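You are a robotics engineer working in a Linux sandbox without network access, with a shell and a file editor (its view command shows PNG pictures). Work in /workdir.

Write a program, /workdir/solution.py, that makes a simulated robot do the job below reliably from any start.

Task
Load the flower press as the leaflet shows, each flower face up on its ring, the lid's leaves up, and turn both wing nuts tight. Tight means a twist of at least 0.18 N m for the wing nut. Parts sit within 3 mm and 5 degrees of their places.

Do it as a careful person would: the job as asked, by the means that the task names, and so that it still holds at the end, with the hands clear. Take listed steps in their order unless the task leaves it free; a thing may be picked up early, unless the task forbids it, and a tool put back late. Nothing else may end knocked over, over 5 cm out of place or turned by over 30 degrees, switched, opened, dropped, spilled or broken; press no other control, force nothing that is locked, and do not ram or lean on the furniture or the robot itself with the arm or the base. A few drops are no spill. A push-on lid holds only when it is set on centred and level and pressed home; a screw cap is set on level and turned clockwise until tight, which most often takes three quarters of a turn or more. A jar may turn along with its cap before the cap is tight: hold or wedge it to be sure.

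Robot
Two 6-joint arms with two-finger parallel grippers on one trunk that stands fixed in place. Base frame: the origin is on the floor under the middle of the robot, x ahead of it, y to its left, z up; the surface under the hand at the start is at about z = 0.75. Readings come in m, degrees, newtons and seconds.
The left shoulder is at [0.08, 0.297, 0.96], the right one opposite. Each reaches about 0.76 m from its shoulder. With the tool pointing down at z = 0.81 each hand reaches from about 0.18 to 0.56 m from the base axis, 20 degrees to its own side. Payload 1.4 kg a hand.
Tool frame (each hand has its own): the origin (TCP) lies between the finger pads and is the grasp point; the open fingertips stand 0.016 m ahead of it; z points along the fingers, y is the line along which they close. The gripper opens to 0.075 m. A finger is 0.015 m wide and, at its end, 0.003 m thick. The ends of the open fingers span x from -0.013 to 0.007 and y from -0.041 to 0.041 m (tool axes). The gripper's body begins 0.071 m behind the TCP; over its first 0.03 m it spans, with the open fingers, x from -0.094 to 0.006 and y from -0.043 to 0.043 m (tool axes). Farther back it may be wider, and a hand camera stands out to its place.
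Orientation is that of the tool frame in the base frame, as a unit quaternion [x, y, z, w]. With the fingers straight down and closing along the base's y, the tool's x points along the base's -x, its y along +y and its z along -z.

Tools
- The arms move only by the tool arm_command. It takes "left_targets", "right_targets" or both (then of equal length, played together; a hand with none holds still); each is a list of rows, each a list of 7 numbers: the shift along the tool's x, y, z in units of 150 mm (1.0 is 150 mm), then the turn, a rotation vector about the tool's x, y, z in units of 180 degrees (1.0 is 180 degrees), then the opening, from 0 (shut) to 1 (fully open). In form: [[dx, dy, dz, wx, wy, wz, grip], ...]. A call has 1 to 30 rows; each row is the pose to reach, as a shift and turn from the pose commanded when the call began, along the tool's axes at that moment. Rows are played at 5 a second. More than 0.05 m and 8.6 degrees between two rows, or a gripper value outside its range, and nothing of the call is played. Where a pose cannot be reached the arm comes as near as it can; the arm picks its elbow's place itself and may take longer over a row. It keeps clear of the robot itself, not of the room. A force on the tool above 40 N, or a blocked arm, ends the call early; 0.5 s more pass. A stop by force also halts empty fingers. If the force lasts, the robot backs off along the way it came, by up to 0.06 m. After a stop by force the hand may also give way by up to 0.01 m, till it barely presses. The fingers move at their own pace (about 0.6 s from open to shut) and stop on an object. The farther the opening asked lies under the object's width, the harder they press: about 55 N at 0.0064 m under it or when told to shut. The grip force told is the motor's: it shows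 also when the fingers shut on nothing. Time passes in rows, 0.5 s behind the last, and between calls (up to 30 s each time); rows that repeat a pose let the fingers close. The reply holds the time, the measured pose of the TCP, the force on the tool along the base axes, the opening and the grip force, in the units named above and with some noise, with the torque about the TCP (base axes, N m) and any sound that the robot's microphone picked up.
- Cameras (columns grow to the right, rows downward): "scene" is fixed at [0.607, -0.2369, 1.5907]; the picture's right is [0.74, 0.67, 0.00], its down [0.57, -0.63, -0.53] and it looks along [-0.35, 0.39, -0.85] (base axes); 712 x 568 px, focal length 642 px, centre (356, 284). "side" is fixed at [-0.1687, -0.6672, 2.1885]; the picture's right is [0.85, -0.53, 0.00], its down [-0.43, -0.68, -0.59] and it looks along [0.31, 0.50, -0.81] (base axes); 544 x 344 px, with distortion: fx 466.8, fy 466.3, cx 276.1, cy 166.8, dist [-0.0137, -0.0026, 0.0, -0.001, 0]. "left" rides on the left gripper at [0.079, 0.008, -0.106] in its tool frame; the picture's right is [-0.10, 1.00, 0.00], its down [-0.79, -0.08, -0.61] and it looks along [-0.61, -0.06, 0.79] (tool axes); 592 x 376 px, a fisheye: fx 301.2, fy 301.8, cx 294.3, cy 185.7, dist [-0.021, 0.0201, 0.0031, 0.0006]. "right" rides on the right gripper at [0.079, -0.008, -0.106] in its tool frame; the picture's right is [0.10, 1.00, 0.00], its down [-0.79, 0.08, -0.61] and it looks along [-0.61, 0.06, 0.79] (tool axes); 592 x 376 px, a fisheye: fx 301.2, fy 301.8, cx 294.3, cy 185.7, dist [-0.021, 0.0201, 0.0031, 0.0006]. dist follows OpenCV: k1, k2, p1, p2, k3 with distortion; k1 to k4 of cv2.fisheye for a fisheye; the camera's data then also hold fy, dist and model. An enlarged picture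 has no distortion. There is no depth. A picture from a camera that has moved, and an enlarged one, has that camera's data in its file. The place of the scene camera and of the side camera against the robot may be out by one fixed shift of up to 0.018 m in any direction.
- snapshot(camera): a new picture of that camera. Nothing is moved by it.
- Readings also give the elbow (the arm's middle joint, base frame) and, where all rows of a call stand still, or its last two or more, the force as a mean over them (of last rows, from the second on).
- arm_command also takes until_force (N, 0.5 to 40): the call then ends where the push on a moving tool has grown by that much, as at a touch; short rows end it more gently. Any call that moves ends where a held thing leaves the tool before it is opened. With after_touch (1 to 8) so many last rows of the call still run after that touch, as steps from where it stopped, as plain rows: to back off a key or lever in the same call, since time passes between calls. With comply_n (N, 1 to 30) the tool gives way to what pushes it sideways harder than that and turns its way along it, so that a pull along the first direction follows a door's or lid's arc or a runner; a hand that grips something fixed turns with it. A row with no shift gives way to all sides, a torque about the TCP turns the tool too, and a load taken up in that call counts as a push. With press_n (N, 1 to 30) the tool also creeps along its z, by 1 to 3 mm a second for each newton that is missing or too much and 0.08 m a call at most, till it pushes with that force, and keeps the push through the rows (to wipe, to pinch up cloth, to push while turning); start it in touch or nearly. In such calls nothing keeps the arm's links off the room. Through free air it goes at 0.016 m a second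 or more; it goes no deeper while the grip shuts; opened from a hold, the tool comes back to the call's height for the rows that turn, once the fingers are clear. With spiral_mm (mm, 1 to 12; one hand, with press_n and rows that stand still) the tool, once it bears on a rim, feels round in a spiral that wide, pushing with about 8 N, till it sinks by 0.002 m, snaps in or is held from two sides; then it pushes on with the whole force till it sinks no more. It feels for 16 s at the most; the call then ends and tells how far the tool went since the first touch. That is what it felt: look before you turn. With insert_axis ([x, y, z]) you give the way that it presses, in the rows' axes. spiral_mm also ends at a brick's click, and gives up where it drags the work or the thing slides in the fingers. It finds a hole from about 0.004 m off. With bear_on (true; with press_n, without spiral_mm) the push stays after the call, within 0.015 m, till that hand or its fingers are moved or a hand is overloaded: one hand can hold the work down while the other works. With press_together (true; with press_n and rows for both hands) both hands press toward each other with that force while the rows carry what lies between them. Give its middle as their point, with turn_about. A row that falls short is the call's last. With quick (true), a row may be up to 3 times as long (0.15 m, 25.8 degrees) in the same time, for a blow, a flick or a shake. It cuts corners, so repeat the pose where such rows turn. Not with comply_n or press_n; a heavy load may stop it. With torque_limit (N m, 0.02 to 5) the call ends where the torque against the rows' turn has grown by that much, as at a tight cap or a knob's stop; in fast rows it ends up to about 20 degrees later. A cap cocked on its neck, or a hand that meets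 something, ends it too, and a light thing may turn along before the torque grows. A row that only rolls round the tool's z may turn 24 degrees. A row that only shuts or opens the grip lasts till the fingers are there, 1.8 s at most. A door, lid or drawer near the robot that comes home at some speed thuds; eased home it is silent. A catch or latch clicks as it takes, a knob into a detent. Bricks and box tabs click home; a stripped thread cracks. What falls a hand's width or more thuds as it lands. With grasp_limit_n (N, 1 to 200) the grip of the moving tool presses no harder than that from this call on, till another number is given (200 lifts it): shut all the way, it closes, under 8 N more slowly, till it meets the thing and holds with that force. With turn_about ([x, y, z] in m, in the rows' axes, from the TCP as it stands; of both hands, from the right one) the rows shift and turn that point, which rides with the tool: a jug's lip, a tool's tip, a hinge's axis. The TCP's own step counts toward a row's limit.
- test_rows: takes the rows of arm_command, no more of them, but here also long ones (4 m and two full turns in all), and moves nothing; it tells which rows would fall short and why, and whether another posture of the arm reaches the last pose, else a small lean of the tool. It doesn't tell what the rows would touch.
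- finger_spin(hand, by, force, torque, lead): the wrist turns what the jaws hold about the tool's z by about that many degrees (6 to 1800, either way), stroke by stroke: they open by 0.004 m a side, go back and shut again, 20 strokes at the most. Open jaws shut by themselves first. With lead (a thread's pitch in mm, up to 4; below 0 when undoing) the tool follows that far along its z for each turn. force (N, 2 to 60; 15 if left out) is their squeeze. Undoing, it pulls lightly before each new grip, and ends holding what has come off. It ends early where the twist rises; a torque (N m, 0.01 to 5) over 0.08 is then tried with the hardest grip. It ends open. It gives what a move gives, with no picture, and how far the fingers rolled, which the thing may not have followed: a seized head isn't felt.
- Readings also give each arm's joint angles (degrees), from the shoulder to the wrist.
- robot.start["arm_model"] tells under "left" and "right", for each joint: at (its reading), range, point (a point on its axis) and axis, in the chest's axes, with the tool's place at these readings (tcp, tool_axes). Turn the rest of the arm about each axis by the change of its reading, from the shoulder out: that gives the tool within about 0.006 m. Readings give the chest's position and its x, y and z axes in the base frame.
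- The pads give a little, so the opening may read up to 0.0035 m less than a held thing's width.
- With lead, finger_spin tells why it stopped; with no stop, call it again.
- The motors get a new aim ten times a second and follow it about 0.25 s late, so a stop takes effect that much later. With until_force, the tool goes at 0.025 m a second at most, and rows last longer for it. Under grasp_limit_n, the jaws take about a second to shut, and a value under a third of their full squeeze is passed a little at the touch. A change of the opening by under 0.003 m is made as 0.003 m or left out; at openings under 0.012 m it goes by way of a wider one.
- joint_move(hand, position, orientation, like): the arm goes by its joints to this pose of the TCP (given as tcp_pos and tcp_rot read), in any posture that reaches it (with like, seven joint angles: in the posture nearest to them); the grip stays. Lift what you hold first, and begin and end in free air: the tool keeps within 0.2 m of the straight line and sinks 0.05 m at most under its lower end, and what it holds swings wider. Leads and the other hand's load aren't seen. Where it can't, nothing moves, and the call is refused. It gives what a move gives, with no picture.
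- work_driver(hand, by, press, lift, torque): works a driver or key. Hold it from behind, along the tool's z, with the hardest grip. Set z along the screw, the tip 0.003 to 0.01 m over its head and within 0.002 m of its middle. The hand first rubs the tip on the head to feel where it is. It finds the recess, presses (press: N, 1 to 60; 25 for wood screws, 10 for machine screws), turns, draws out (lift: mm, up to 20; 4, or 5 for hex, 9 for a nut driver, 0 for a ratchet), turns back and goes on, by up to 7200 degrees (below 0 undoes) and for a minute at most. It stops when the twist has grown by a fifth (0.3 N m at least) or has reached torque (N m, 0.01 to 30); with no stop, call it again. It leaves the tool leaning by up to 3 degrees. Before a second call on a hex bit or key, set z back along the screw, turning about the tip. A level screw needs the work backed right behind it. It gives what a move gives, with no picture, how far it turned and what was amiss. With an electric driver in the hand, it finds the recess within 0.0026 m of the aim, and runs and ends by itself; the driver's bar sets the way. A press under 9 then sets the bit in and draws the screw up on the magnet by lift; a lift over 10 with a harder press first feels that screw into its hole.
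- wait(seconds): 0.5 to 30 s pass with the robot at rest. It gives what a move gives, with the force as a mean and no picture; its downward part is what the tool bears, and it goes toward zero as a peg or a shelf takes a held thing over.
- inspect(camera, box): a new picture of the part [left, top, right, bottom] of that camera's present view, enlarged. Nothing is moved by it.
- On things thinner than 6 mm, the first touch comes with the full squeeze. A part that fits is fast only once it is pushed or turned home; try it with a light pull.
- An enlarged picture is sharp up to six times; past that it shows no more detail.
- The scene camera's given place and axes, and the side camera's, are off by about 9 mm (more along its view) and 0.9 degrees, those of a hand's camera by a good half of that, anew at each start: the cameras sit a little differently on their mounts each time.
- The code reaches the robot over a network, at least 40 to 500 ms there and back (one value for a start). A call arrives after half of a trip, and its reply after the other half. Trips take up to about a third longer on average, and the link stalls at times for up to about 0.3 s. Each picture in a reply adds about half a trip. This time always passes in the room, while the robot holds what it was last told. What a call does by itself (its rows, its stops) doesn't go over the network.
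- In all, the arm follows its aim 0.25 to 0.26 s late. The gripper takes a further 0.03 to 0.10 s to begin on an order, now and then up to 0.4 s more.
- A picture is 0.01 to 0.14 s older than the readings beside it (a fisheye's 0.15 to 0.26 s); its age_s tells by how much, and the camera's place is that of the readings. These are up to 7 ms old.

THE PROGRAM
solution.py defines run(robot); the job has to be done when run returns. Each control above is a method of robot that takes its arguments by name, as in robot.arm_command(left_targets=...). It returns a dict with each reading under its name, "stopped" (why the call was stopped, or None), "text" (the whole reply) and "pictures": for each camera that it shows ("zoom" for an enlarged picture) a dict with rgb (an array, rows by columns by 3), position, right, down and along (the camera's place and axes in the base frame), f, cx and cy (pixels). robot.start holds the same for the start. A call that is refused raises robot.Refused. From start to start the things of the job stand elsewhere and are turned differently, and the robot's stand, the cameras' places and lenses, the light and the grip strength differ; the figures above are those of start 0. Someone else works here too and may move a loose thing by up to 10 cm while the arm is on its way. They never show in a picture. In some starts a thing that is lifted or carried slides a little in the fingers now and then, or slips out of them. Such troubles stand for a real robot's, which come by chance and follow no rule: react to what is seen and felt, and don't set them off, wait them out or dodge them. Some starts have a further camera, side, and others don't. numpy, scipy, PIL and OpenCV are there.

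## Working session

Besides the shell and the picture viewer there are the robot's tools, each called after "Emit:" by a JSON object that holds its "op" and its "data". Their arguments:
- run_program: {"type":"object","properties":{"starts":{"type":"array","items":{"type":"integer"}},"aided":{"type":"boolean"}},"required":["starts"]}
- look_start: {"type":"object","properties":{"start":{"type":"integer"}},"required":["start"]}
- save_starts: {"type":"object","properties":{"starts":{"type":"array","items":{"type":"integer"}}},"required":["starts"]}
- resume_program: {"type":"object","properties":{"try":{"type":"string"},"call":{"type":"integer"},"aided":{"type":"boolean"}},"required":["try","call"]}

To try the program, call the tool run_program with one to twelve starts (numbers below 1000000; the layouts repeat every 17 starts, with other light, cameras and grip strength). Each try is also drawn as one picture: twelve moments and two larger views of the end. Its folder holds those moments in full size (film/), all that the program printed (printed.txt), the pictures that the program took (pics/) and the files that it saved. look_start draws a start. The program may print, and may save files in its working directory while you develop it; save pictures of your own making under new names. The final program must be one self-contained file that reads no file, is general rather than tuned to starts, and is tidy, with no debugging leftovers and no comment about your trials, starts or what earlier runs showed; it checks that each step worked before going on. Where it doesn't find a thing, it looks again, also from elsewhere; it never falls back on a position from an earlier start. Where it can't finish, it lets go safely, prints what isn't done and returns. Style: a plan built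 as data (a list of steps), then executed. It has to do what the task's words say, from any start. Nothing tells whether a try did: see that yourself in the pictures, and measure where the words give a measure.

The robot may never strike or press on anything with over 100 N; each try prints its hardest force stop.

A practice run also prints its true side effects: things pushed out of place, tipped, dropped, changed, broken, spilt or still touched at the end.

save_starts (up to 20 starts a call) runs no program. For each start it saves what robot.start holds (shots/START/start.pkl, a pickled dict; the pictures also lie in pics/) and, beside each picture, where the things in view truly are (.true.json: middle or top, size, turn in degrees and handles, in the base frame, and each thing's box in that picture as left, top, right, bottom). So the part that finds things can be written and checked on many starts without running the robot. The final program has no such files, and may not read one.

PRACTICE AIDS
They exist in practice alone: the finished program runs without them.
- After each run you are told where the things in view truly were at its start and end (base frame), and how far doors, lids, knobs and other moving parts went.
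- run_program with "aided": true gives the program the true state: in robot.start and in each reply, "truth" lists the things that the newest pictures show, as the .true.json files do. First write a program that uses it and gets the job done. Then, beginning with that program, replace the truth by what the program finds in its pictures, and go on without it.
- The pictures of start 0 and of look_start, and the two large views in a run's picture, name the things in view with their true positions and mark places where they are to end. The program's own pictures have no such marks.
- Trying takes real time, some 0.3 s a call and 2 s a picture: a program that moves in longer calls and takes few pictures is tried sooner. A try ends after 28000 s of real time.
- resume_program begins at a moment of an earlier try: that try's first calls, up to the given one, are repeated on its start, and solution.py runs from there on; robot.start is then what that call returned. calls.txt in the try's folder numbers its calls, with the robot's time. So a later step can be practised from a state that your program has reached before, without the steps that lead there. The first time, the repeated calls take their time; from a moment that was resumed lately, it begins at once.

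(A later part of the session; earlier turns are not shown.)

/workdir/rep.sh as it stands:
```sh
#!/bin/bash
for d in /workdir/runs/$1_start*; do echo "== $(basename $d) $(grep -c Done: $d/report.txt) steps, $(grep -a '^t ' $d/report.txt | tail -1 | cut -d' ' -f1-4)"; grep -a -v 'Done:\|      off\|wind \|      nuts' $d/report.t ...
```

Emit:
{"op": "run_program", "data": {"starts": [51,52,53,58,59,60,62,63,64,65,66,67], "aided": true}}

```text
start 51: the program ran to its end; ended at 1116 s after 533 calls; force stops 0; side effects: none; picture: runs/033_start51/film.png
truly, at the start (base frame, m): press base middle [0.292, 0.161, 0.784], turned 164.0 degrees; white blotting pad middle [0.286, 0.373, 0.777], turned -91.0 degrees; green blotting pad middle [0.381, 0.372, 0.777], turned -91.0 degrees; press lid middle [0.476, 0.37, 0.781], turned -91.0 degrees; pink cosmos middle [0.463, -0.135, 0.781], turned -91.0 degrees; yellow daisy middle [0.313, -0.132, 0.781], turned -91.0 degrees; purple aster middle [0.388, -0.134, 0.781], turned -91.0 degrees; wing nut middle [0.466, 0.047, 0.764], turned 68.0 degrees; wing nut middle [0.496, 0.192, 0.764], turned -67.0 degrees; slatted rest middle [0.381, 0.372, 0.767], turned -91.0 degrees; drying stand middle [0.388, -0.134, 0.769], turned -91.0 degrees; blue project board middle [0.372, 0.137, 0.754], turned -91.0 degrees; flower press leaflet middle [0.665, 0.1, 0.883], turned -90.0 degrees; statice sprig middle [0.491, 0.599, 0.793], turned 180.0 degrees; seed head middle [0.507, 0.596, 0.794], turned 180.0 degrees; small cotton boll middle [0.487, 0.609, 0.788], turned 180.0 degrees
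truly, at the end (base frame, m): press base middle [0.28, 0.028, 0.784], turned 96.0 degrees; white blotting pad middle [0.28, 0.027, 0.777], turned -84.0 degrees; green blotting pad middle [0.28, 0.028, 0.786], turned -83.0 degrees; press lid middle [0.28, 0.028, 0.795], turned -84.0 degrees; pink cosmos middle [0.284, -0.016, 0.782], turned -83.0 degrees; yellow daisy middle [0.278, 0.028, 0.782], turned -82.0 degrees; purple aster middle [0.272, 0.071, 0.782], turned -83.0 degrees; wing nut middle [0.289, -0.05, 0.81], turned 132.0 degrees; wing nut middle [0.271, 0.107, 0.811], turned -105.0 degrees; slatted rest middle [0.381, 0.372, 0.767], turned -91.0 degrees; statice sprig middle [0.491, 0.599, 0.793], turned 180.0 degrees; small cotton boll middle [0.487, 0.609, 0.788], turned 180.0 degrees; drying stand middle [0.388, -0.134, 0.769], turned -91.0 degrees; seed head middle [0.507, 0.596, 0.794], turned 180.0 degrees; blue project board middle [0.372, 0.137, 0.754], turned -91.0 degrees; flat-back gem middle [0.489, 0.583, 0.752], turned 180.0 degrees
steps 16 cpu 111

start 52: the program ran to its end; ended at 1143 s after 535 calls; force stops 0; side effects: none; picture: runs/033_start52/film.png
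truly, at the start (base frame, m): press base middle [0.45, -0.007, 0.784], turned -128.0 degrees; white blotting pad middle [0.391, 0.196, 0.777], turned -90.0 degrees; green blotting pad middle [0.486, 0.196, 0.777], turned -90.0 degrees; press lid middle [0.581, 0.195, 0.781], turned -90.0 degrees; pink cosmos middle [0.572, -0.31, 0.781], turned -90.0 degrees; yellow daisy middle [0.422, -0.309, 0.781], turned -90.0 degrees; purple aster middle [0.497, -0.309, 0.781], turned -90.0 degrees; wing nut middle [0.601, 0.022, 0.764], turned -103.0 degrees; wing nut middle [0.48, -0.185, 0.764], turned 135.0 degrees; drying stand middle [0.497, -0.309, 0.769], turned -90.0 degrees; statice sprig middle [0.591, 0.449, 0.793], turned 180.0 degrees; small cotton boll middle [0.587, 0.459, 0.788], turned 180.0 degrees; blue project board middle [0.479, -0.039, 0.754], turned -90.0 degrees; bunny tail middle [0.604, 0.473, 0.799], turned 180.0 degrees; seed head middle [0.606, 0.446, 0.794], turned 180.0 degrees; cotton boll middle [0.598, 0.487, 0.791], turned 180.0 degrees
truly, at the end (base frame, m): press base middle [0.353, -0.03, 0.784], turned 88.0 degrees; white blotting pad middle [0.353, -0.029, 0.777], turned -92.0 degrees; green blotting pad middle [0.353, -0.03, 0.786], turned -92.0 degrees; press lid middle [0.353, -0.03, 0.795], turned -92.0 degrees; pink cosmos middle [0.353, -0.074, 0.782], turned -91.0 degrees; yellow daisy middle [0.354, -0.03, 0.782], turned -92.0 degrees; purple aster middle [0.354, 0.014, 0.782], turned -92.0 degrees; wing nut middle [0.356, 0.049, 0.81], turned -27.0 degrees; wing nut middle [0.351, -0.109, 0.81], turned -85.0 degrees; drying stand middle [0.497, -0.31, 0.769], turned -90.0 degrees; slatted rest middle [0.486, 0.196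, 0.767], turned -90.0 degrees; statice sprig middle [0.591, 0.449, 0.793], turned 180.0 degrees; small cotton boll middle [0.587, 0.459, 0.788], turned 180.0 degrees; seed head middle [0.606, 0.446, 0.794], turned 180.0 degrees; bunny tail middle [0.604, 0.473, 0.799], turned 180.0 degrees; cotton boll middle [0.598, 0.487, 0.791], turned 180.0 degrees
steps 16 cpu 117

start 53: the program ran to its end; ended at 1015 s after 495 calls; force stops 0; side effects: none; picture: runs/033_start53/film.png
truly, at the start (base frame, m): press base middle [0.508, 0.015, 0.784], turned -180.0 degrees; white blotting pad middle [0.318, 0.328, 0.777], turned -89.0 degrees; green blotting pad middle [0.413, 0.33, 0.777], turned -89.0 degrees; press lid middle [0.508, 0.332, 0.781], turned -89.0 degrees; pink cosmos middle [0.513, -0.173, 0.781], turned -89.0 degrees; yellow daisy middle [0.363, -0.176, 0.781], turned -89.0 degrees; purple aster middle [0.438, -0.174, 0.781], turned -89.0 degrees; wing nut middle [0.595, 0.199, 0.755], turned 88.0 degrees; wing nut middle [0.432, 0.104, 0.764], turned 165.0 degrees; blue project board middle [0.412, 0.095, 0.754], turned -89.0 degrees; drying stand middle [0.438, -0.174, 0.769], turned -89.0 degrees; slatted rest middle [0.413, 0.33, 0.767], turned -89.0 degrees; flower press leaflet middle [0.715, 0.05, 0.883], turned -90.0 degrees
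truly, at the end (base frame, m): press base middle [0.315, 0.003, 0.784], turned 90.0 degrees; white blotting pad middle [0.315, 0.003, 0.777], turned -90.0 degrees; green blotting pad middle [0.316, 0.002, 0.786], turned -89.0 degrees; press lid middle [0.315, 0.003, 0.795], turned -89.0 degrees; pink cosmos middle [0.316, -0.042, 0.782], turned -89.0 degrees; yellow daisy middle [0.316, 0.002, 0.782], turned -89.0 degrees; purple aster middle [0.315, 0.046, 0.782], turned -92.0 degrees; wing nut middle [0.315, 0.082, 0.81], turned 126.0 degrees; wing nut middle [0.316, -0.076, 0.81], turned -70.0 degrees; slatted rest middle [0.413, 0.33, 0.767], turned -89.0 degrees; drying stand middle [0.438, -0.174, 0.769], turned -89.0 degrees; statice sprig middle [0.541, 0.549, 0.793], turned 180.0 degrees; small cotton boll middle [0.537, 0.559, 0.788], turned 180.0 degrees; seed head middle [0.556, 0.546, 0.794], turned 180.0 degrees; flat-back gem middle [0.539, 0.533, 0.752], turned -180.0 degrees; bunny tail middle [0.554, 0.573, 0.799], turned -180.0 degrees
steps 16 cpu 91

start 58: the program ran to its end; ended at 1166 s after 552 calls; force stops 0; side effects: none; picture: runs/033_start58/film.png
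truly, at the start (base frame, m): press base middle [0.51, 0.006, 0.784], turned 166.0 degrees; white blotting pad middle [0.375, 0.275, 0.777], turned -90.0 degrees; green blotting pad middle [0.47, 0.275, 0.777], turned -90.0 degrees; press lid middle [0.565, 0.275, 0.781], turned -90.0 degrees; pink cosmos middle [0.56, -0.23, 0.781], turned -90.0 degrees; yellow daisy middle [0.41, -0.23, 0.781], turned -90.0 degrees; purple aster middle [0.485, -0.23, 0.781], turned -90.0 degrees; wing nut middle [0.635, 0.135, 0.762], turned 125.0 degrees; wing nut middle [0.408, 0.149, 0.764], turned -145.0 degrees; slatted rest middle [0.47, 0.275, 0.767], turned -90.0 degrees; drying stand middle [0.485, -0.23, 0.769], turned -90.0 degrees; statice sprig middle [0.591, 0.499, 0.793], turned 180.0 degrees; small cotton boll middle [0.587, 0.509, 0.788], turned 180.0 degrees; bunny tail middle [0.604, 0.523, 0.799], turned 180.0 degrees; seed head middle [0.606, 0.496, 0.794], turned 180.0 degrees; cotton boll middle [0.598, 0.537, 0.791], turned 180.0 degrees
truly, at the end (base frame, m): press base middle [0.338, -0.001, 0.784], turned 89.0 degrees; white blotting pad middle [0.338, 0.0, 0.777], turned -91.0 degrees; green blotting pad middle [0.338, -0.001, 0.786], turned -91.0 degrees; press lid middle [0.338, -0.001, 0.795], turned -91.0 degrees; pink cosmos middle [0.337, -0.044, 0.782], turned -95.0 degrees; yellow daisy middle [0.337, 0.0, 0.782], turned -91.0 degrees; purple aster middle [0.337, 0.044, 0.782], turned -92.0 degrees; wing nut middle [0.336, -0.08, 0.81], turned -158.0 degrees; wing nut middle [0.34, 0.078, 0.81], turned -31.0 degrees; slatted rest middle [0.47, 0.275, 0.767], turned -90.0 degrees; drying stand middle [0.485, -0.23, 0.769], turned -90.0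 degrees; statice sprig middle [0.591, 0.499, 0.793], turned 180.0 degrees; small cotton boll middle [0.587, 0.509, 0.788], turned 180.0 degrees; seed head middle [0.606, 0.496, 0.794], turned 180.0 degrees; bunny tail middle [0.604, 0.523, 0.799], turned 180.0 degrees; cotton boll middle [0.598, 0.537, 0.791], turned 180.0 degrees
steps 16 cpu 102

start 59: the program ran to its end; ended at 1141 s after 573 calls; force stops 0; side effects: none; picture: runs/033_start59/film.png
truly, at the start (base frame, m): press base middle [0.501, 0.034, 0.784], turned 73.0 degrees; white blotting pad middle [0.387, 0.344, 0.777], turned -92.0 degrees; green blotting pad middle [0.482, 0.341, 0.777], turned -92.0 degrees; press lid middle [0.576, 0.339, 0.781], turned -92.0 degrees; pink cosmos middle [0.558, -0.166, 0.781], turned -92.0 degrees; yellow daisy middle [0.408, -0.162, 0.781], turned -92.0 degrees; purple aster middle [0.483, -0.164, 0.781], turned -92.0 degrees; wing nut middle [0.336, -0.101, 0.764], turned 93.0 degrees; wing nut middle [0.288, 0.051, 0.758], turned -119.0 degrees; blue project board middle [0.47, 0.107, 0.754], turned -92.0 degrees; drying stand middle [0.483, -0.164, 0.769], turned -92.0 degrees; slatted rest middle [0.482, 0.341, 0.767], turned -92.0 degrees
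truly, at the end (base frame, m): press base middle [0.403, 0.047, 0.784], turned -91.0 degrees; white blotting pad middle [0.403, 0.048, 0.777], turned -91.0 degrees; green blotting pad middle [0.404, 0.046, 0.786], turned -91.0 degrees; press lid middle [0.403, 0.047, 0.795], turned -91.0 degrees; pink cosmos middle [0.405, 0.091, 0.782], turned -90.0 degrees; yellow daisy middle [0.405, 0.045, 0.782], turned -88.0 degrees; purple aster middle [0.404, 0.002, 0.782], turned -91.0 degrees; wing nut middle [0.402, -0.032, 0.81], turned -52.0 degrees; wing nut middle [0.405, 0.126, 0.811], turned -34.0 degrees; slatted rest middle [0.482, 0.341, 0.767], turned -92.0 degrees; drying stand middle [0.483, -0.164, 0.769], turned -92.0 degrees; statice sprig middle [0.591, 0.549, 0.793], turned 180.0 degrees; small cotton boll middle [0.587, 0.559, 0.788], turned 180.0 degrees; seed head middle [0.606, 0.546, 0.794], turned 180.0 degrees; blue project board middle [0.47, 0.107, 0.754], turned -92.0 degrees; bunny tail middle [0.604, 0.573, 0.799], turned 180.0 degrees
steps 16 cpu 116

start 60: the program ran to its end; ended at 1280 s after 538 calls; force stops 0; side effects: none; picture: runs/033_start60/film.png
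truly, at the start (base frame, m): press base middle [0.479, 0.096, 0.784], turned -112.0 degrees; white blotting pad middle [0.278, 0.341, 0.777], turned -90.0 degrees; green blotting pad middle [0.373, 0.341, 0.777], turned -90.0 degrees; press lid middle [0.468, 0.34, 0.781], turned -90.0 degrees; pink cosmos middle [0.463, -0.165, 0.781], turned -90.0 degrees; yellow daisy middle [0.313, -0.164, 0.781], turned -90.0 degrees; purple aster middle [0.388, -0.164, 0.781], turned -90.0 degrees; wing nut middle [0.536, -0.067, 0.762], turned 159.0 degrees; wing nut middle [0.282, 0.202, 0.764], turned 154.0 degrees; slatted rest middle [0.373, 0.341, 0.767], turned -90.0 degrees; blue project board middle [0.368, 0.106, 0.754], turned -90.0 degrees; drying stand middle [0.388, -0.164, 0.769], turned -90.0 degrees; flower press leaflet middle [0.665, 0.05, 0.883], turned -90.0 degrees; statice sprig middle [0.491, 0.549, 0.793], turned 180.0 degrees; seed head middle [0.506, 0.546, 0.794], turned 180.0 degrees; small cotton boll middle [0.487, 0.559, 0.788], turned 180.0 degrees
truly, at the end (base frame, m): press base middle [0.332, 0.004, 0.784], turned 90.0 degrees; white blotting pad middle [0.333, 0.004, 0.777], turned -90.0 degrees; green blotting pad middle [0.332, 0.004, 0.786], turned -90.0 degrees; press lid middle [0.333, 0.004, 0.795], turned -90.0 degrees; pink cosmos middle [0.332, -0.04, 0.782], turned -93.0 degrees; yellow daisy middle [0.333, 0.004, 0.782], turned -91.0 degrees; purple aster middle [0.332, 0.047, 0.782], turned -91.0 degrees; wing nut middle [0.332, -0.075, 0.811], turned -106.0 degrees; wing nut middle [0.332, 0.083, 0.81], turned -146.0 degrees; slatted rest middle [0.373, 0.341, 0.767], turned -90.0 degrees; statice sprig middle [0.491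, 0.549, 0.793], turned 180.0 degrees; small cotton boll middle [0.487, 0.559, 0.788], turned 180.0 degrees; seed head middle [0.506, 0.546, 0.794], turned 180.0 degrees; drying stand middle [0.388, -0.164, 0.769], turned -90.0 degrees; bunny tail middle [0.504, 0.573, 0.799], turned -180.0 degrees; straw flower middle [0.52, 0.554, 0.799], turned -180.0 degrees
steps 16 cpu 118

start 62: the program ran to its end; ended at 398 s after 199 calls; force stops 0; side effects: none; picture: runs/033_start62/film.png
truly, at the start (base frame, m): press base middle [0.365, 0.085, 0.784], turned -8.0 degrees; white blotting pad middle [0.323, 0.249, 0.777], turned -88.0 degrees; green blotting pad middle [0.418, 0.252, 0.777], turned -88.0 degrees; press lid middle [0.513, 0.255, 0.781], turned -88.0 degrees; pink cosmos middle [0.523, -0.25, 0.781], turned -88.0 degrees; yellow daisy middle [0.373, -0.255, 0.781], turned -88.0 degrees; purple aster middle [0.448, -0.253, 0.781], turned -88.0 degrees; wing nut middle [0.597, 0.043, 0.759], turned 94.0 degrees; wing nut middle [0.524, -0.182, 0.764], turned 152.0 degrees; statice sprig middle [0.541, 0.499, 0.793], turned 180.0 degrees; small cotton boll middle [0.537, 0.509, 0.788], turned 180.0 degrees; slatted rest middle [0.418, 0.252, 0.767], turned -88.0 degrees; seed head middle [0.556, 0.496, 0.794], turned 180.0 degrees; bunny tail middle [0.554, 0.523, 0.799], turned 180.0 degrees; straw flower middle [0.57, 0.504, 0.799], turned 180.0 degrees; cotton boll middle [0.548, 0.537, 0.791], turned 180.0 degrees
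truly, at the end (base frame, m): press base middle [0.345, 0.006, 0.784], turned -90.0 degrees; white blotting pad middle [0.345, 0.007, 0.777], turned -90.0 degrees; green blotting pad middle [0.418, 0.252, 0.777], turned -88.0 degrees; press lid middle [0.513, 0.255, 0.781], turned -88.0 degrees; pink cosmos middle [0.347, 0.051, 0.782], turned -90.0 degrees; yellow daisy middle [0.323, 0.077, 0.782], turned 3.0 degrees; purple aster middle [0.343, -0.038, 0.782], turned -91.0 degrees; wing nut middle [0.597, 0.043, 0.759], turned 94.0 degrees; wing nut middle [0.524, -0.182, 0.764], turned 152.0 degrees; blue project board middle [0.42, 0.017, 0.754], turned -88.0 degrees; slatted rest middle [0.418, 0.252, 0.767], turned -88.0 degrees; drying stand middle [0.448, -0.253, 0.769], turned -88.0 degrees; flower press leaflet middle [0.715, 0.0, 0.883], turned -90.0 degrees
steps 7 cpu 67

start 63: the program ran to its end; ended at 1142 s after 480 calls; force stops 0; side effects: none; picture: runs/033_start63/film.png
truly, at the start (base frame, m): press base middle [0.393, 0.052, 0.784], turned -2.0 degrees; white blotting pad middle [0.301, 0.309, 0.777], turned -86.0 degrees; green blotting pad middle [0.396, 0.317, 0.777], turned -86.0 degrees; press lid middle [0.49, 0.324, 0.781], turned -86.0 degrees; pink cosmos middle [0.524, -0.18, 0.781], turned -86.0 degrees; yellow daisy middle [0.374, -0.192, 0.781], turned -86.0 degrees; purple aster middle [0.449, -0.186, 0.781], turned -86.0 degrees; wing nut middle [0.234, 0.014, 0.76], turned -42.0 degrees; wing nut middle [0.595, 0.005, 0.757], turned -7.0 degrees; blue project board middle [0.408, 0.082, 0.754], turned -86.0 degrees; slatted rest middle [0.396, 0.317, 0.767], turned -86.0 degrees; drying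 stand middle [0.449, -0.186, 0.769], turned -86.0 degrees
truly, at the end (base frame, m): press base middle [0.36, -0.007, 0.784], turned -93.0 degrees; white blotting pad middle [0.36, -0.007, 0.777], turned -92.0 degrees; green blotting pad middle [0.36, -0.007, 0.786], turned -92.0 degrees; press lid middle [0.36, -0.008, 0.795], turned -92.0 degrees; pink cosmos middle [0.362, 0.036, 0.782], turned -92.0 degrees; yellow daisy middle [0.359, -0.007, 0.782], turned -93.0 degrees; purple aster middle [0.358, -0.05, 0.782], turned -92.0 degrees; wing nut middle [0.363, 0.072, 0.811], turned 155.0 degrees; wing nut middle [0.356, -0.086, 0.81], turned 130.0 degrees; slatted rest middle [0.396, 0.317, 0.767], turned -86.0 degrees; statice sprig middle [0.541, 0.499, 0.793], turned 180.0 degrees; small cotton boll middle [0.537, 0.509, 0.788], turned 180.0 degrees; drying stand middle [0.449, -0.186, 0.769], turned -86.0 degrees; seed head middle [0.556, 0.496, 0.794], turned 180.0 degrees; bunny tail middle [0.554, 0.523, 0.799], turned 180.0 degrees; straw flower middle [0.57, 0.504, 0.799], turned 180.0 degrees
steps 16 cpu 121

start 64: the program ran to its end; ended at 1039 s after 499 calls; force stops 0; side effects: none; picture: runs/033_start64/film.png
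truly, at the start (base frame, m): press base middle [0.469, -0.033, 0.784], turned 89.0 degrees; white blotting pad middle [0.324, 0.219, 0.777], turned -90.0 degrees; green blotting pad middle [0.419, 0.219, 0.777], turned -90.0 degrees; press lid middle [0.514, 0.219, 0.781], turned -90.0 degrees; pink cosmos middle [0.509, -0.286, 0.781], turned -90.0 degrees; yellow daisy middle [0.359, -0.286, 0.781], turned -90.0 degrees; purple aster middle [0.434, -0.286, 0.781], turned -90.0 degrees; wing nut middle [0.209, 0.07, 0.754], turned 60.0 degrees; wing nut middle [0.323, -0.033, 0.764], turned 86.0 degrees; slatted rest middle [0.419, 0.219, 0.767], turned -90.0 degrees; blue project board middle [0.414, -0.016, 0.754], turned -90.0 degrees; drying stand middle [0.434, -0.286, 0.769], turned -90.0 degrees; flower press leaflet middle [0.71, -0.06, 0.883], turned -90.0 degrees; statice sprig middle [0.541, 0.449, 0.793], turned 180.0 degrees
truly, at the end (base frame, m): press base middle [0.427, 0.001, 0.784], turned 88.0 degrees; white blotting pad middle [0.427, 0.001, 0.777], turned -93.0 degrees; green blotting pad middle [0.427, 0.001, 0.786], turned -92.0 degrees; press lid middle [0.428, 0.001, 0.795], turned -92.0 degrees; pink cosmos middle [0.427, -0.045, 0.782], turned -92.0 degrees; yellow daisy middle [0.427, 0.0, 0.782], turned -93.0 degrees; purple aster middle [0.429, 0.044, 0.782], turned -94.0 degrees; wing nut middle [0.43, 0.08, 0.81], turned 168.0 degrees; wing nut middle [0.424, -0.078, 0.81], turned -55.0 degrees; drying stand middle [0.434, -0.286, 0.769], turned -90.0 degrees; slatted rest middle [0.419, 0.219, 0.767], turned -90.0 degrees; statice sprig middle [0.541, 0.449, 0.793], turned 180.0 degrees; small cotton boll middle [0.537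, 0.459, 0.788], turned 180.0 degrees; seed head middle [0.556, 0.446, 0.794], turned 180.0 degrees; bunny tail middle [0.554, 0.473, 0.799], turned 180.0 degrees; cotton boll middle [0.548, 0.487, 0.791], turned 180.0 degrees
steps 16 cpu 113

start 65: the program ran to its end; ended at 909 s after 459 calls; force stops 0; side effects: none; picture: runs/033_start65/film.png
truly, at the start (base frame, m): press base middle [0.395, 0.028, 0.784], turned -17.0 degrees; white blotting pad middle [0.376, 0.24, 0.777], turned -88.0 degrees; green blotting pad middle [0.471, 0.243, 0.777], turned -88.0 degrees; press lid middle [0.566, 0.246, 0.781], turned -88.0 degrees; pink cosmos middle [0.575, -0.259, 0.781], turned -88.0 degrees; yellow daisy middle [0.425, -0.264, 0.781], turned -88.0 degrees; purple aster middle [0.5, -0.261, 0.781], turned -88.0 degrees; wing nut middle [0.423, -0.12, 0.764], turned -170.0 degrees; wing nut middle [0.614, 0.036, 0.764], turned 148.0 degrees; small cotton boll middle [0.587, 0.459, 0.788], turned 180.0 degrees; statice sprig middle [0.591, 0.449, 0.793], turned 180.0 degrees; slatted rest middle [0.471, 0.243, 0.767], turned -88.0 degrees; bunny tail middle [0.604, 0.473, 0.799], turned 180.0 degrees; cotton boll middle [0.598, 0.487, 0.791], turned 180.0 degrees; seed head middle [0.606, 0.446, 0.794], turned 180.0 degrees; straw flower middle [0.62, 0.454, 0.799], turned 180.0 degrees
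truly, at the end (base frame, m): press base middle [0.338, -0.007, 0.784], turned -92.0 degrees; white blotting pad middle [0.337, -0.007, 0.777], turned -92.0 degrees; green blotting pad middle [0.338, -0.007, 0.787], turned -92.0 degrees; press lid middle [0.338, -0.007, 0.795], turned -92.0 degrees; pink cosmos middle [0.336, 0.038, 0.782], turned -91.0 degrees; yellow daisy middle [0.336, -0.007, 0.782], turned -92.0 degrees; purple aster middle [0.336, -0.05, 0.782], turned -93.0 degrees; wing nut middle [0.335, -0.086, 0.81], turned 178.0 degrees; wing nut middle [0.341, 0.072, 0.811], turned 124.0 degrees; slatted rest middle [0.471, 0.243, 0.767], turned -88.0 degrees; drying stand middle [0.5, -0.261, 0.769], turned -88.0 degrees; statice sprig middle [0.591, 0.449, 0.793], turned 180.0 degrees; small cotton boll middle [0.587, 0.459, 0.788], turned 180.0 degrees; seed head middle [0.606, 0.446, 0.794], turned 180.0 degrees; bunny tail middle [0.604, 0.473, 0.799], turned 180.0 degrees; cotton boll middle [0.598, 0.487, 0.791], turned 180.0 degrees
steps 16 cpu 95

start 66: the program ran to its end; ended at 1338 s after 520 calls; force stops 0; side effects: none; picture: runs/033_start66/film.png
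truly, at the start (base frame, m): press base middle [0.547, 0.121, 0.784], turned -50.0 degrees; white blotting pad middle [0.342, 0.338, 0.777], turned -86.0 degrees; green blotting pad middle [0.437, 0.345, 0.777], turned -86.0 degrees; press lid middle [0.532, 0.352, 0.781], turned -86.0 degrees; pink cosmos middle [0.565, -0.152, 0.781], turned -86.0 degrees; yellow daisy middle [0.415, -0.163, 0.781], turned -86.0 degrees; purple aster middle [0.49, -0.157, 0.781], turned -86.0 degrees; wing nut middle [0.593, -0.239, 0.759], turned 13.0 degrees; wing nut middle [0.438, 0.079, 0.764], turned 32.0 degrees; blue project board middle [0.45, 0.111, 0.754], turned -86.0 degrees; slatted rest middle [0.437, 0.345, 0.767], turned -86.0 degrees; drying stand middle [0.49, -0.157, 0.769], turned -86.0 degrees
truly, at the end (base frame, m): press base middle [0.334, 0.001, 0.784], turned -94.0 degrees; white blotting pad middle [0.334, 0.002, 0.777], turned -94.0 degrees; green blotting pad middle [0.333, 0.001, 0.786], turned -94.0 degrees; press lid middle [0.334, 0.001, 0.795], turned -94.0 degrees; pink cosmos middle [0.335, 0.045, 0.782], turned -95.0 degrees; yellow daisy middle [0.334, 0.002, 0.782], turned -94.0 degrees; purple aster middle [0.33, -0.042, 0.782], turned -94.0 degrees; wing nut middle [0.328, -0.078, 0.81], turned -5.0 degrees; wing nut middle [0.339, 0.08, 0.811], turned 81.0 degrees; slatted rest middle [0.437, 0.345, 0.767], turned -86.0 degrees; drying stand middle [0.49, -0.157, 0.769], turned -86.0 degrees; statice sprig middle [0.591, 0.549, 0.793], turned 180.0 degrees; small cotton boll middle [0.587, 0.559, 0.788], turned 180.0 degrees; blue project board middle [0.45, 0.111, 0.754], turned -86.0 degrees; seed head middle [0.606, 0.546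, 0.794], turned 180.0 degrees; bunny tail middle [0.604, 0.573, 0.799], turned -180.0 degrees
steps 16 cpu 140

start 67: the program ran to its end; ended at 1427 s after 605 calls; force stops 0; side effects: none; picture: runs/033_start67/film.png
truly, at the start (base frame, m): press base middle [0.43, -0.089, 0.784], turned -176.0 degrees; white blotting pad middle [0.236, 0.286, 0.777], turned -84.0 degrees; green blotting pad middle [0.33, 0.295, 0.777], turned -84.0 degrees; press lid middle [0.425, 0.305, 0.781], turned -84.0 degrees; pink cosmos middle [0.469, -0.198, 0.781], turned -84.0 degrees; yellow daisy middle [0.32, -0.213, 0.781], turned -84.0 degrees; purple aster middle [0.394, -0.206, 0.781], turned -84.0 degrees; wing nut middle [0.484, 0.093, 0.764], turned -91.0 degrees; wing nut middle [0.223, -0.074, 0.764], turned -96.0 degrees; blue project board middle [0.348, 0.061, 0.754], turned -84.0 degrees; drying stand middle [0.394, -0.206, 0.769], turned -84.0 degrees; slatted rest middle [0.33, 0.295, 0.767], turned -84.0 degrees; flower press leaflet middle [0.665, 0.0, 0.883], turned -90.0 degrees
truly, at the end (base frame, m): press base middle [0.359, 0.037, 0.784], turned -81.0 degrees; white blotting pad middle [0.36, 0.036, 0.777], turned -81.0 degrees; green blotting pad middle [0.359, 0.036, 0.786], turned -81.0 degrees; press lid middle [0.359, 0.037, 0.795], turned -81.0 degrees; pink cosmos middle [0.353, 0.078, 0.782], turned -81.0 degrees; yellow daisy middle [0.36, 0.036, 0.782], turned -81.0 degrees; purple aster middle [0.367, -0.008, 0.782], turned -81.0 degrees; wing nut middle [0.346, 0.115, 0.811], turned 103.0 degrees; wing nut middle [0.372, -0.041, 0.81], turned 162.0 degrees; slatted rest middle [0.33, 0.295, 0.767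], turned -84.0 degrees; statice sprig middle [0.491, 0.499, 0.793], turned 180.0 degrees; small cotton boll middle [0.487, 0.509, 0.788], turned 180.0 degrees; drying stand middle [0.395, -0.205, 0.769], turned -85.0 degrees; seed head middle [0.506, 0.496, 0.794], turned 180.0 degrees; bunny tail middle [0.504, 0.523, 0.799], turned 180.0 degrees; straw flower middle [0.52, 0.504, 0.799], turned 180.0 degrees
steps 16 cpu 205
```

```bash
cd /workdir
cp dev/press.py dev/press_033.py; ./rep.sh 033 230
```

```text
== 033_start51 16 steps, t 1116 c 533
t 105 c 44 Trouble (put on the white pad, rings up): the left arm has fallen short of a pose. [3 min]
      TRUE pink [-44.6  -0.   -2. ] t0 yellow [ 0.2  1.  -2. ] t0 purple [43.7  1.2 -2. ] t0 white blot [-1.1 -0.8 -7. ] t0 | seen [np.float64(1.1), np.float64(1.2), np.float64(1.2)] yaw 99.0 99
t 510 c 250 Trouble (screw on the left wing nut): the wing nut is not where it was. [16 min]
t 939 c 450 Trouble (turn both wing nuts tight): the base is not where it was. [51 min]
== 033_start52 16 steps, t 1143 c 535
t 257 c 119 Trouble (check all three flowers): a flower has strayed from its ring. [7 min]
      TRUE pink [-44.  -2.  -2.] t0 yellow [-1. -1. -2.] t0 purple [44.  0. -2.] t0 white blot [ 0. -1. -7.] t0 | seen [np.float64(1.5), np.float64(0.4), np.float64(0.9)] yaw 90.0 90
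t 338 c 161 Trouble (put on the lid, leaves up): the lid is not where it was. [9 min]
t 676 c 317 Trouble (screw on the right wing nut): the wing nut is not where it was. [26 min]
== 033_start53 16 steps, t 1015 c 495
t 246 c 120 Trouble (check all three flowers): a flower has strayed from its ring. [7 min]
      TRUE pink [-45.   0.  -2.] t0 yellow [-1.  0. -2.] t0 purple [43.  0. -2.] t0 white blot [ 0.  0. -7.] t0 | seen [np.float64(0.5), np.float64(0.3), np.float64(0.7)] yaw 90.0 90
== 033_start58 16 steps, t 1166 c 552
t 156 c 70 Trouble (lay the pink flower on its ring): the pink flower has slipped out of the fingers. [4 min]
t 188 c 88 Trouble (lay the pink flower on its ring): the fingers have missed the pink flower. [5 min]
      TRUE pink [-43.  -1.  -2.] t0 yellow [ 0.  0. -2.] t0 purple [45.  0. -2.] t0 white blot [ 0. -1. -7.] t0 | seen [np.float64(1.1), np.float64(0.5), np.float64(0.8)] yaw 90.0 90
t 945 c 451 Trouble (turn both wing nuts tight): the base is not where it was. [52 min]
== 033_start59 16 steps, t 1141 c 573
t 244 c 120 Trouble (lay the yellow flower on its ring): the base is not where it was. [7 min]
t 277 c 139 Trouble (check all three flowers): a flower has strayed from its ring. [8 min]
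t 334 c 173 Trouble (check all three flowers): a flower has strayed from its ring. [9 min]
      TRUE pink [-44.   1.  -2.] t0 yellow [ 2.  2. -2.] t0 purple [45.  1. -2.] t0 white blot [ 0.  0. -7.] t0 | seen [np.float64(0.9), np.float64(1.9), np.float64(0.9)] yaw -90.0 -90
t 447 c 238 Trouble (stand the left wing nut up): the fingers have missed the wing nut. [13 min]
== 033_start60 16 steps, t 1280 c 538
t 336 c 148 Trouble (check all three flowers): the base is not where it was. [9 min]
t 368 c 164 Trouble (check all three flowers): the base is not where it was. [10 min]
      TRUE pink [-44.   0.  -2.] t0 yellow [ 0. -1. -2.] t0 purple [43.  0. -2.] t0 white blot [ 1. -1. -7.] t0 | seen [np.float64(1.1), np.float64(0.4), np.float64(1.7)] yaw 90.0 90
t 557 c 242 Trouble (stand the right wing nut up): the right arm has fallen short of a pose. [16 min]
t 613 c 264 Trouble (stand the right wing nut up): the right arm has fallen short of a pose. [18 min]
== 033_start62 7 steps, t 394 c 197
t 292 c 146 Trouble (check all three flowers): a flower has strayed from its ring. [9 min]
t 311 c 157 Trouble (check all three flowers): the base is not where it was. [10 min]
t 344 c 171 Trouble (check all three flowers): the yellow flower does not sit well in the fingers. [11 min]
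t 373 c 186 Trouble (check all three flowers): the yellow flower has slipped out of the fingers. [12 min]
t 394 c 197 Trouble (check all three flowers): the fingers have missed the yellow flower. [13 min]
GAVE UP check all three flowers
== 033_start63 16 steps, t 1142 c 480
      TRUE pink [-43.   0.  -2.] t0 yellow [ 0.  0. -2.] t0 purple [43.  0. -2.] t0 white blot [ 1.  0. -7.] t0 | seen [np.float64(0.9), np.float64(0.7), np.float64(1.4)] yaw -90.0 -90
t 409 c 177 Trouble (stand the right wing nut up): the wing nut does not sit well in the fingers. [12 min]
t 524 c 218 Trouble (screw on the left wing nut): the wing nut is not where it was. [16 min]
== 033_start64 16 steps, t 1039 c 499
      TRUE pink [-45.  -1.  -2.] t0 yellow [ 0.  1. -2.] t0 purple [43.  0. -2.] t0 white blot [ 0.  0. -7.] t0 | seen [np.float64(1.9), np.float64(0.8), np.float64(1.4)] yaw 90.0 90
t 258 c 127 Trouble (put on the lid, leaves up): the lid does not sit well in the fingers. [7 min]
t 891 c 422 Trouble (turn both wing nuts tight): the base is not where it was. [52 min]
== 033_start65 16 steps, t 909 c 459
      TRUE pink [-45.  -2.  -2.] t0 yellow [ 0. -1. -2.] t0 purple [43.  0. -2.] t0 white blot [-1. -1. -7.] t0 | seen [np.float64(1.6), np.float64(1.2), np.float64(0.9)] yaw -90.0 -90
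t 257 c 138 Trouble (put on the lid, leaves up): the lid is not where it was. [7 min]
== 033_start66 16 steps, t 1338 c 520
      TRUE pink [-44.  -1.  -2.] t0 yellow [-1.  1. -2.] t0 purple [43. -1. -2.] t0 white blot [-1.  0. -7.] t0 | seen [np.float64(1.2), np.float64(0.9), np.float64(1.0)] yaw -90.0 -90
t 1125 c 434 Trouble (turn both wing nuts tight): the base is not where it was. [57 min]
== 033_start67 16 steps, t 1426 c 605
      TRUE pink [-42.6   0.4  -2. ] t0 yellow [ 0.2  1.  -2. ] t0 purple [45.7  0.1 -2. ] t0 white blot [-0.  0. -7.] t0 | seen [np.float64(2.2), np.float64(0.8), np.float64(1.2)] yaw -80.0 -80
t 419 c 180 Trouble (stand the left wing nut up): the wing nut is not where it was. [13 min]
t 438 c 186 Trouble (stand the left wing nut up): the wing nut is not where it was. [13 min]
t 843 c 359 Trouble (screw on the right wing nut): the wing nut is not seen on its stud. [35 min]
t 934 c 394 Trouble (screw on the right wing nut): the fingers have missed the wing nut. [38 min]
t 959 c 404 Trouble (screw on the right wing nut): the fingers have missed the wing nut. [38 min]
```

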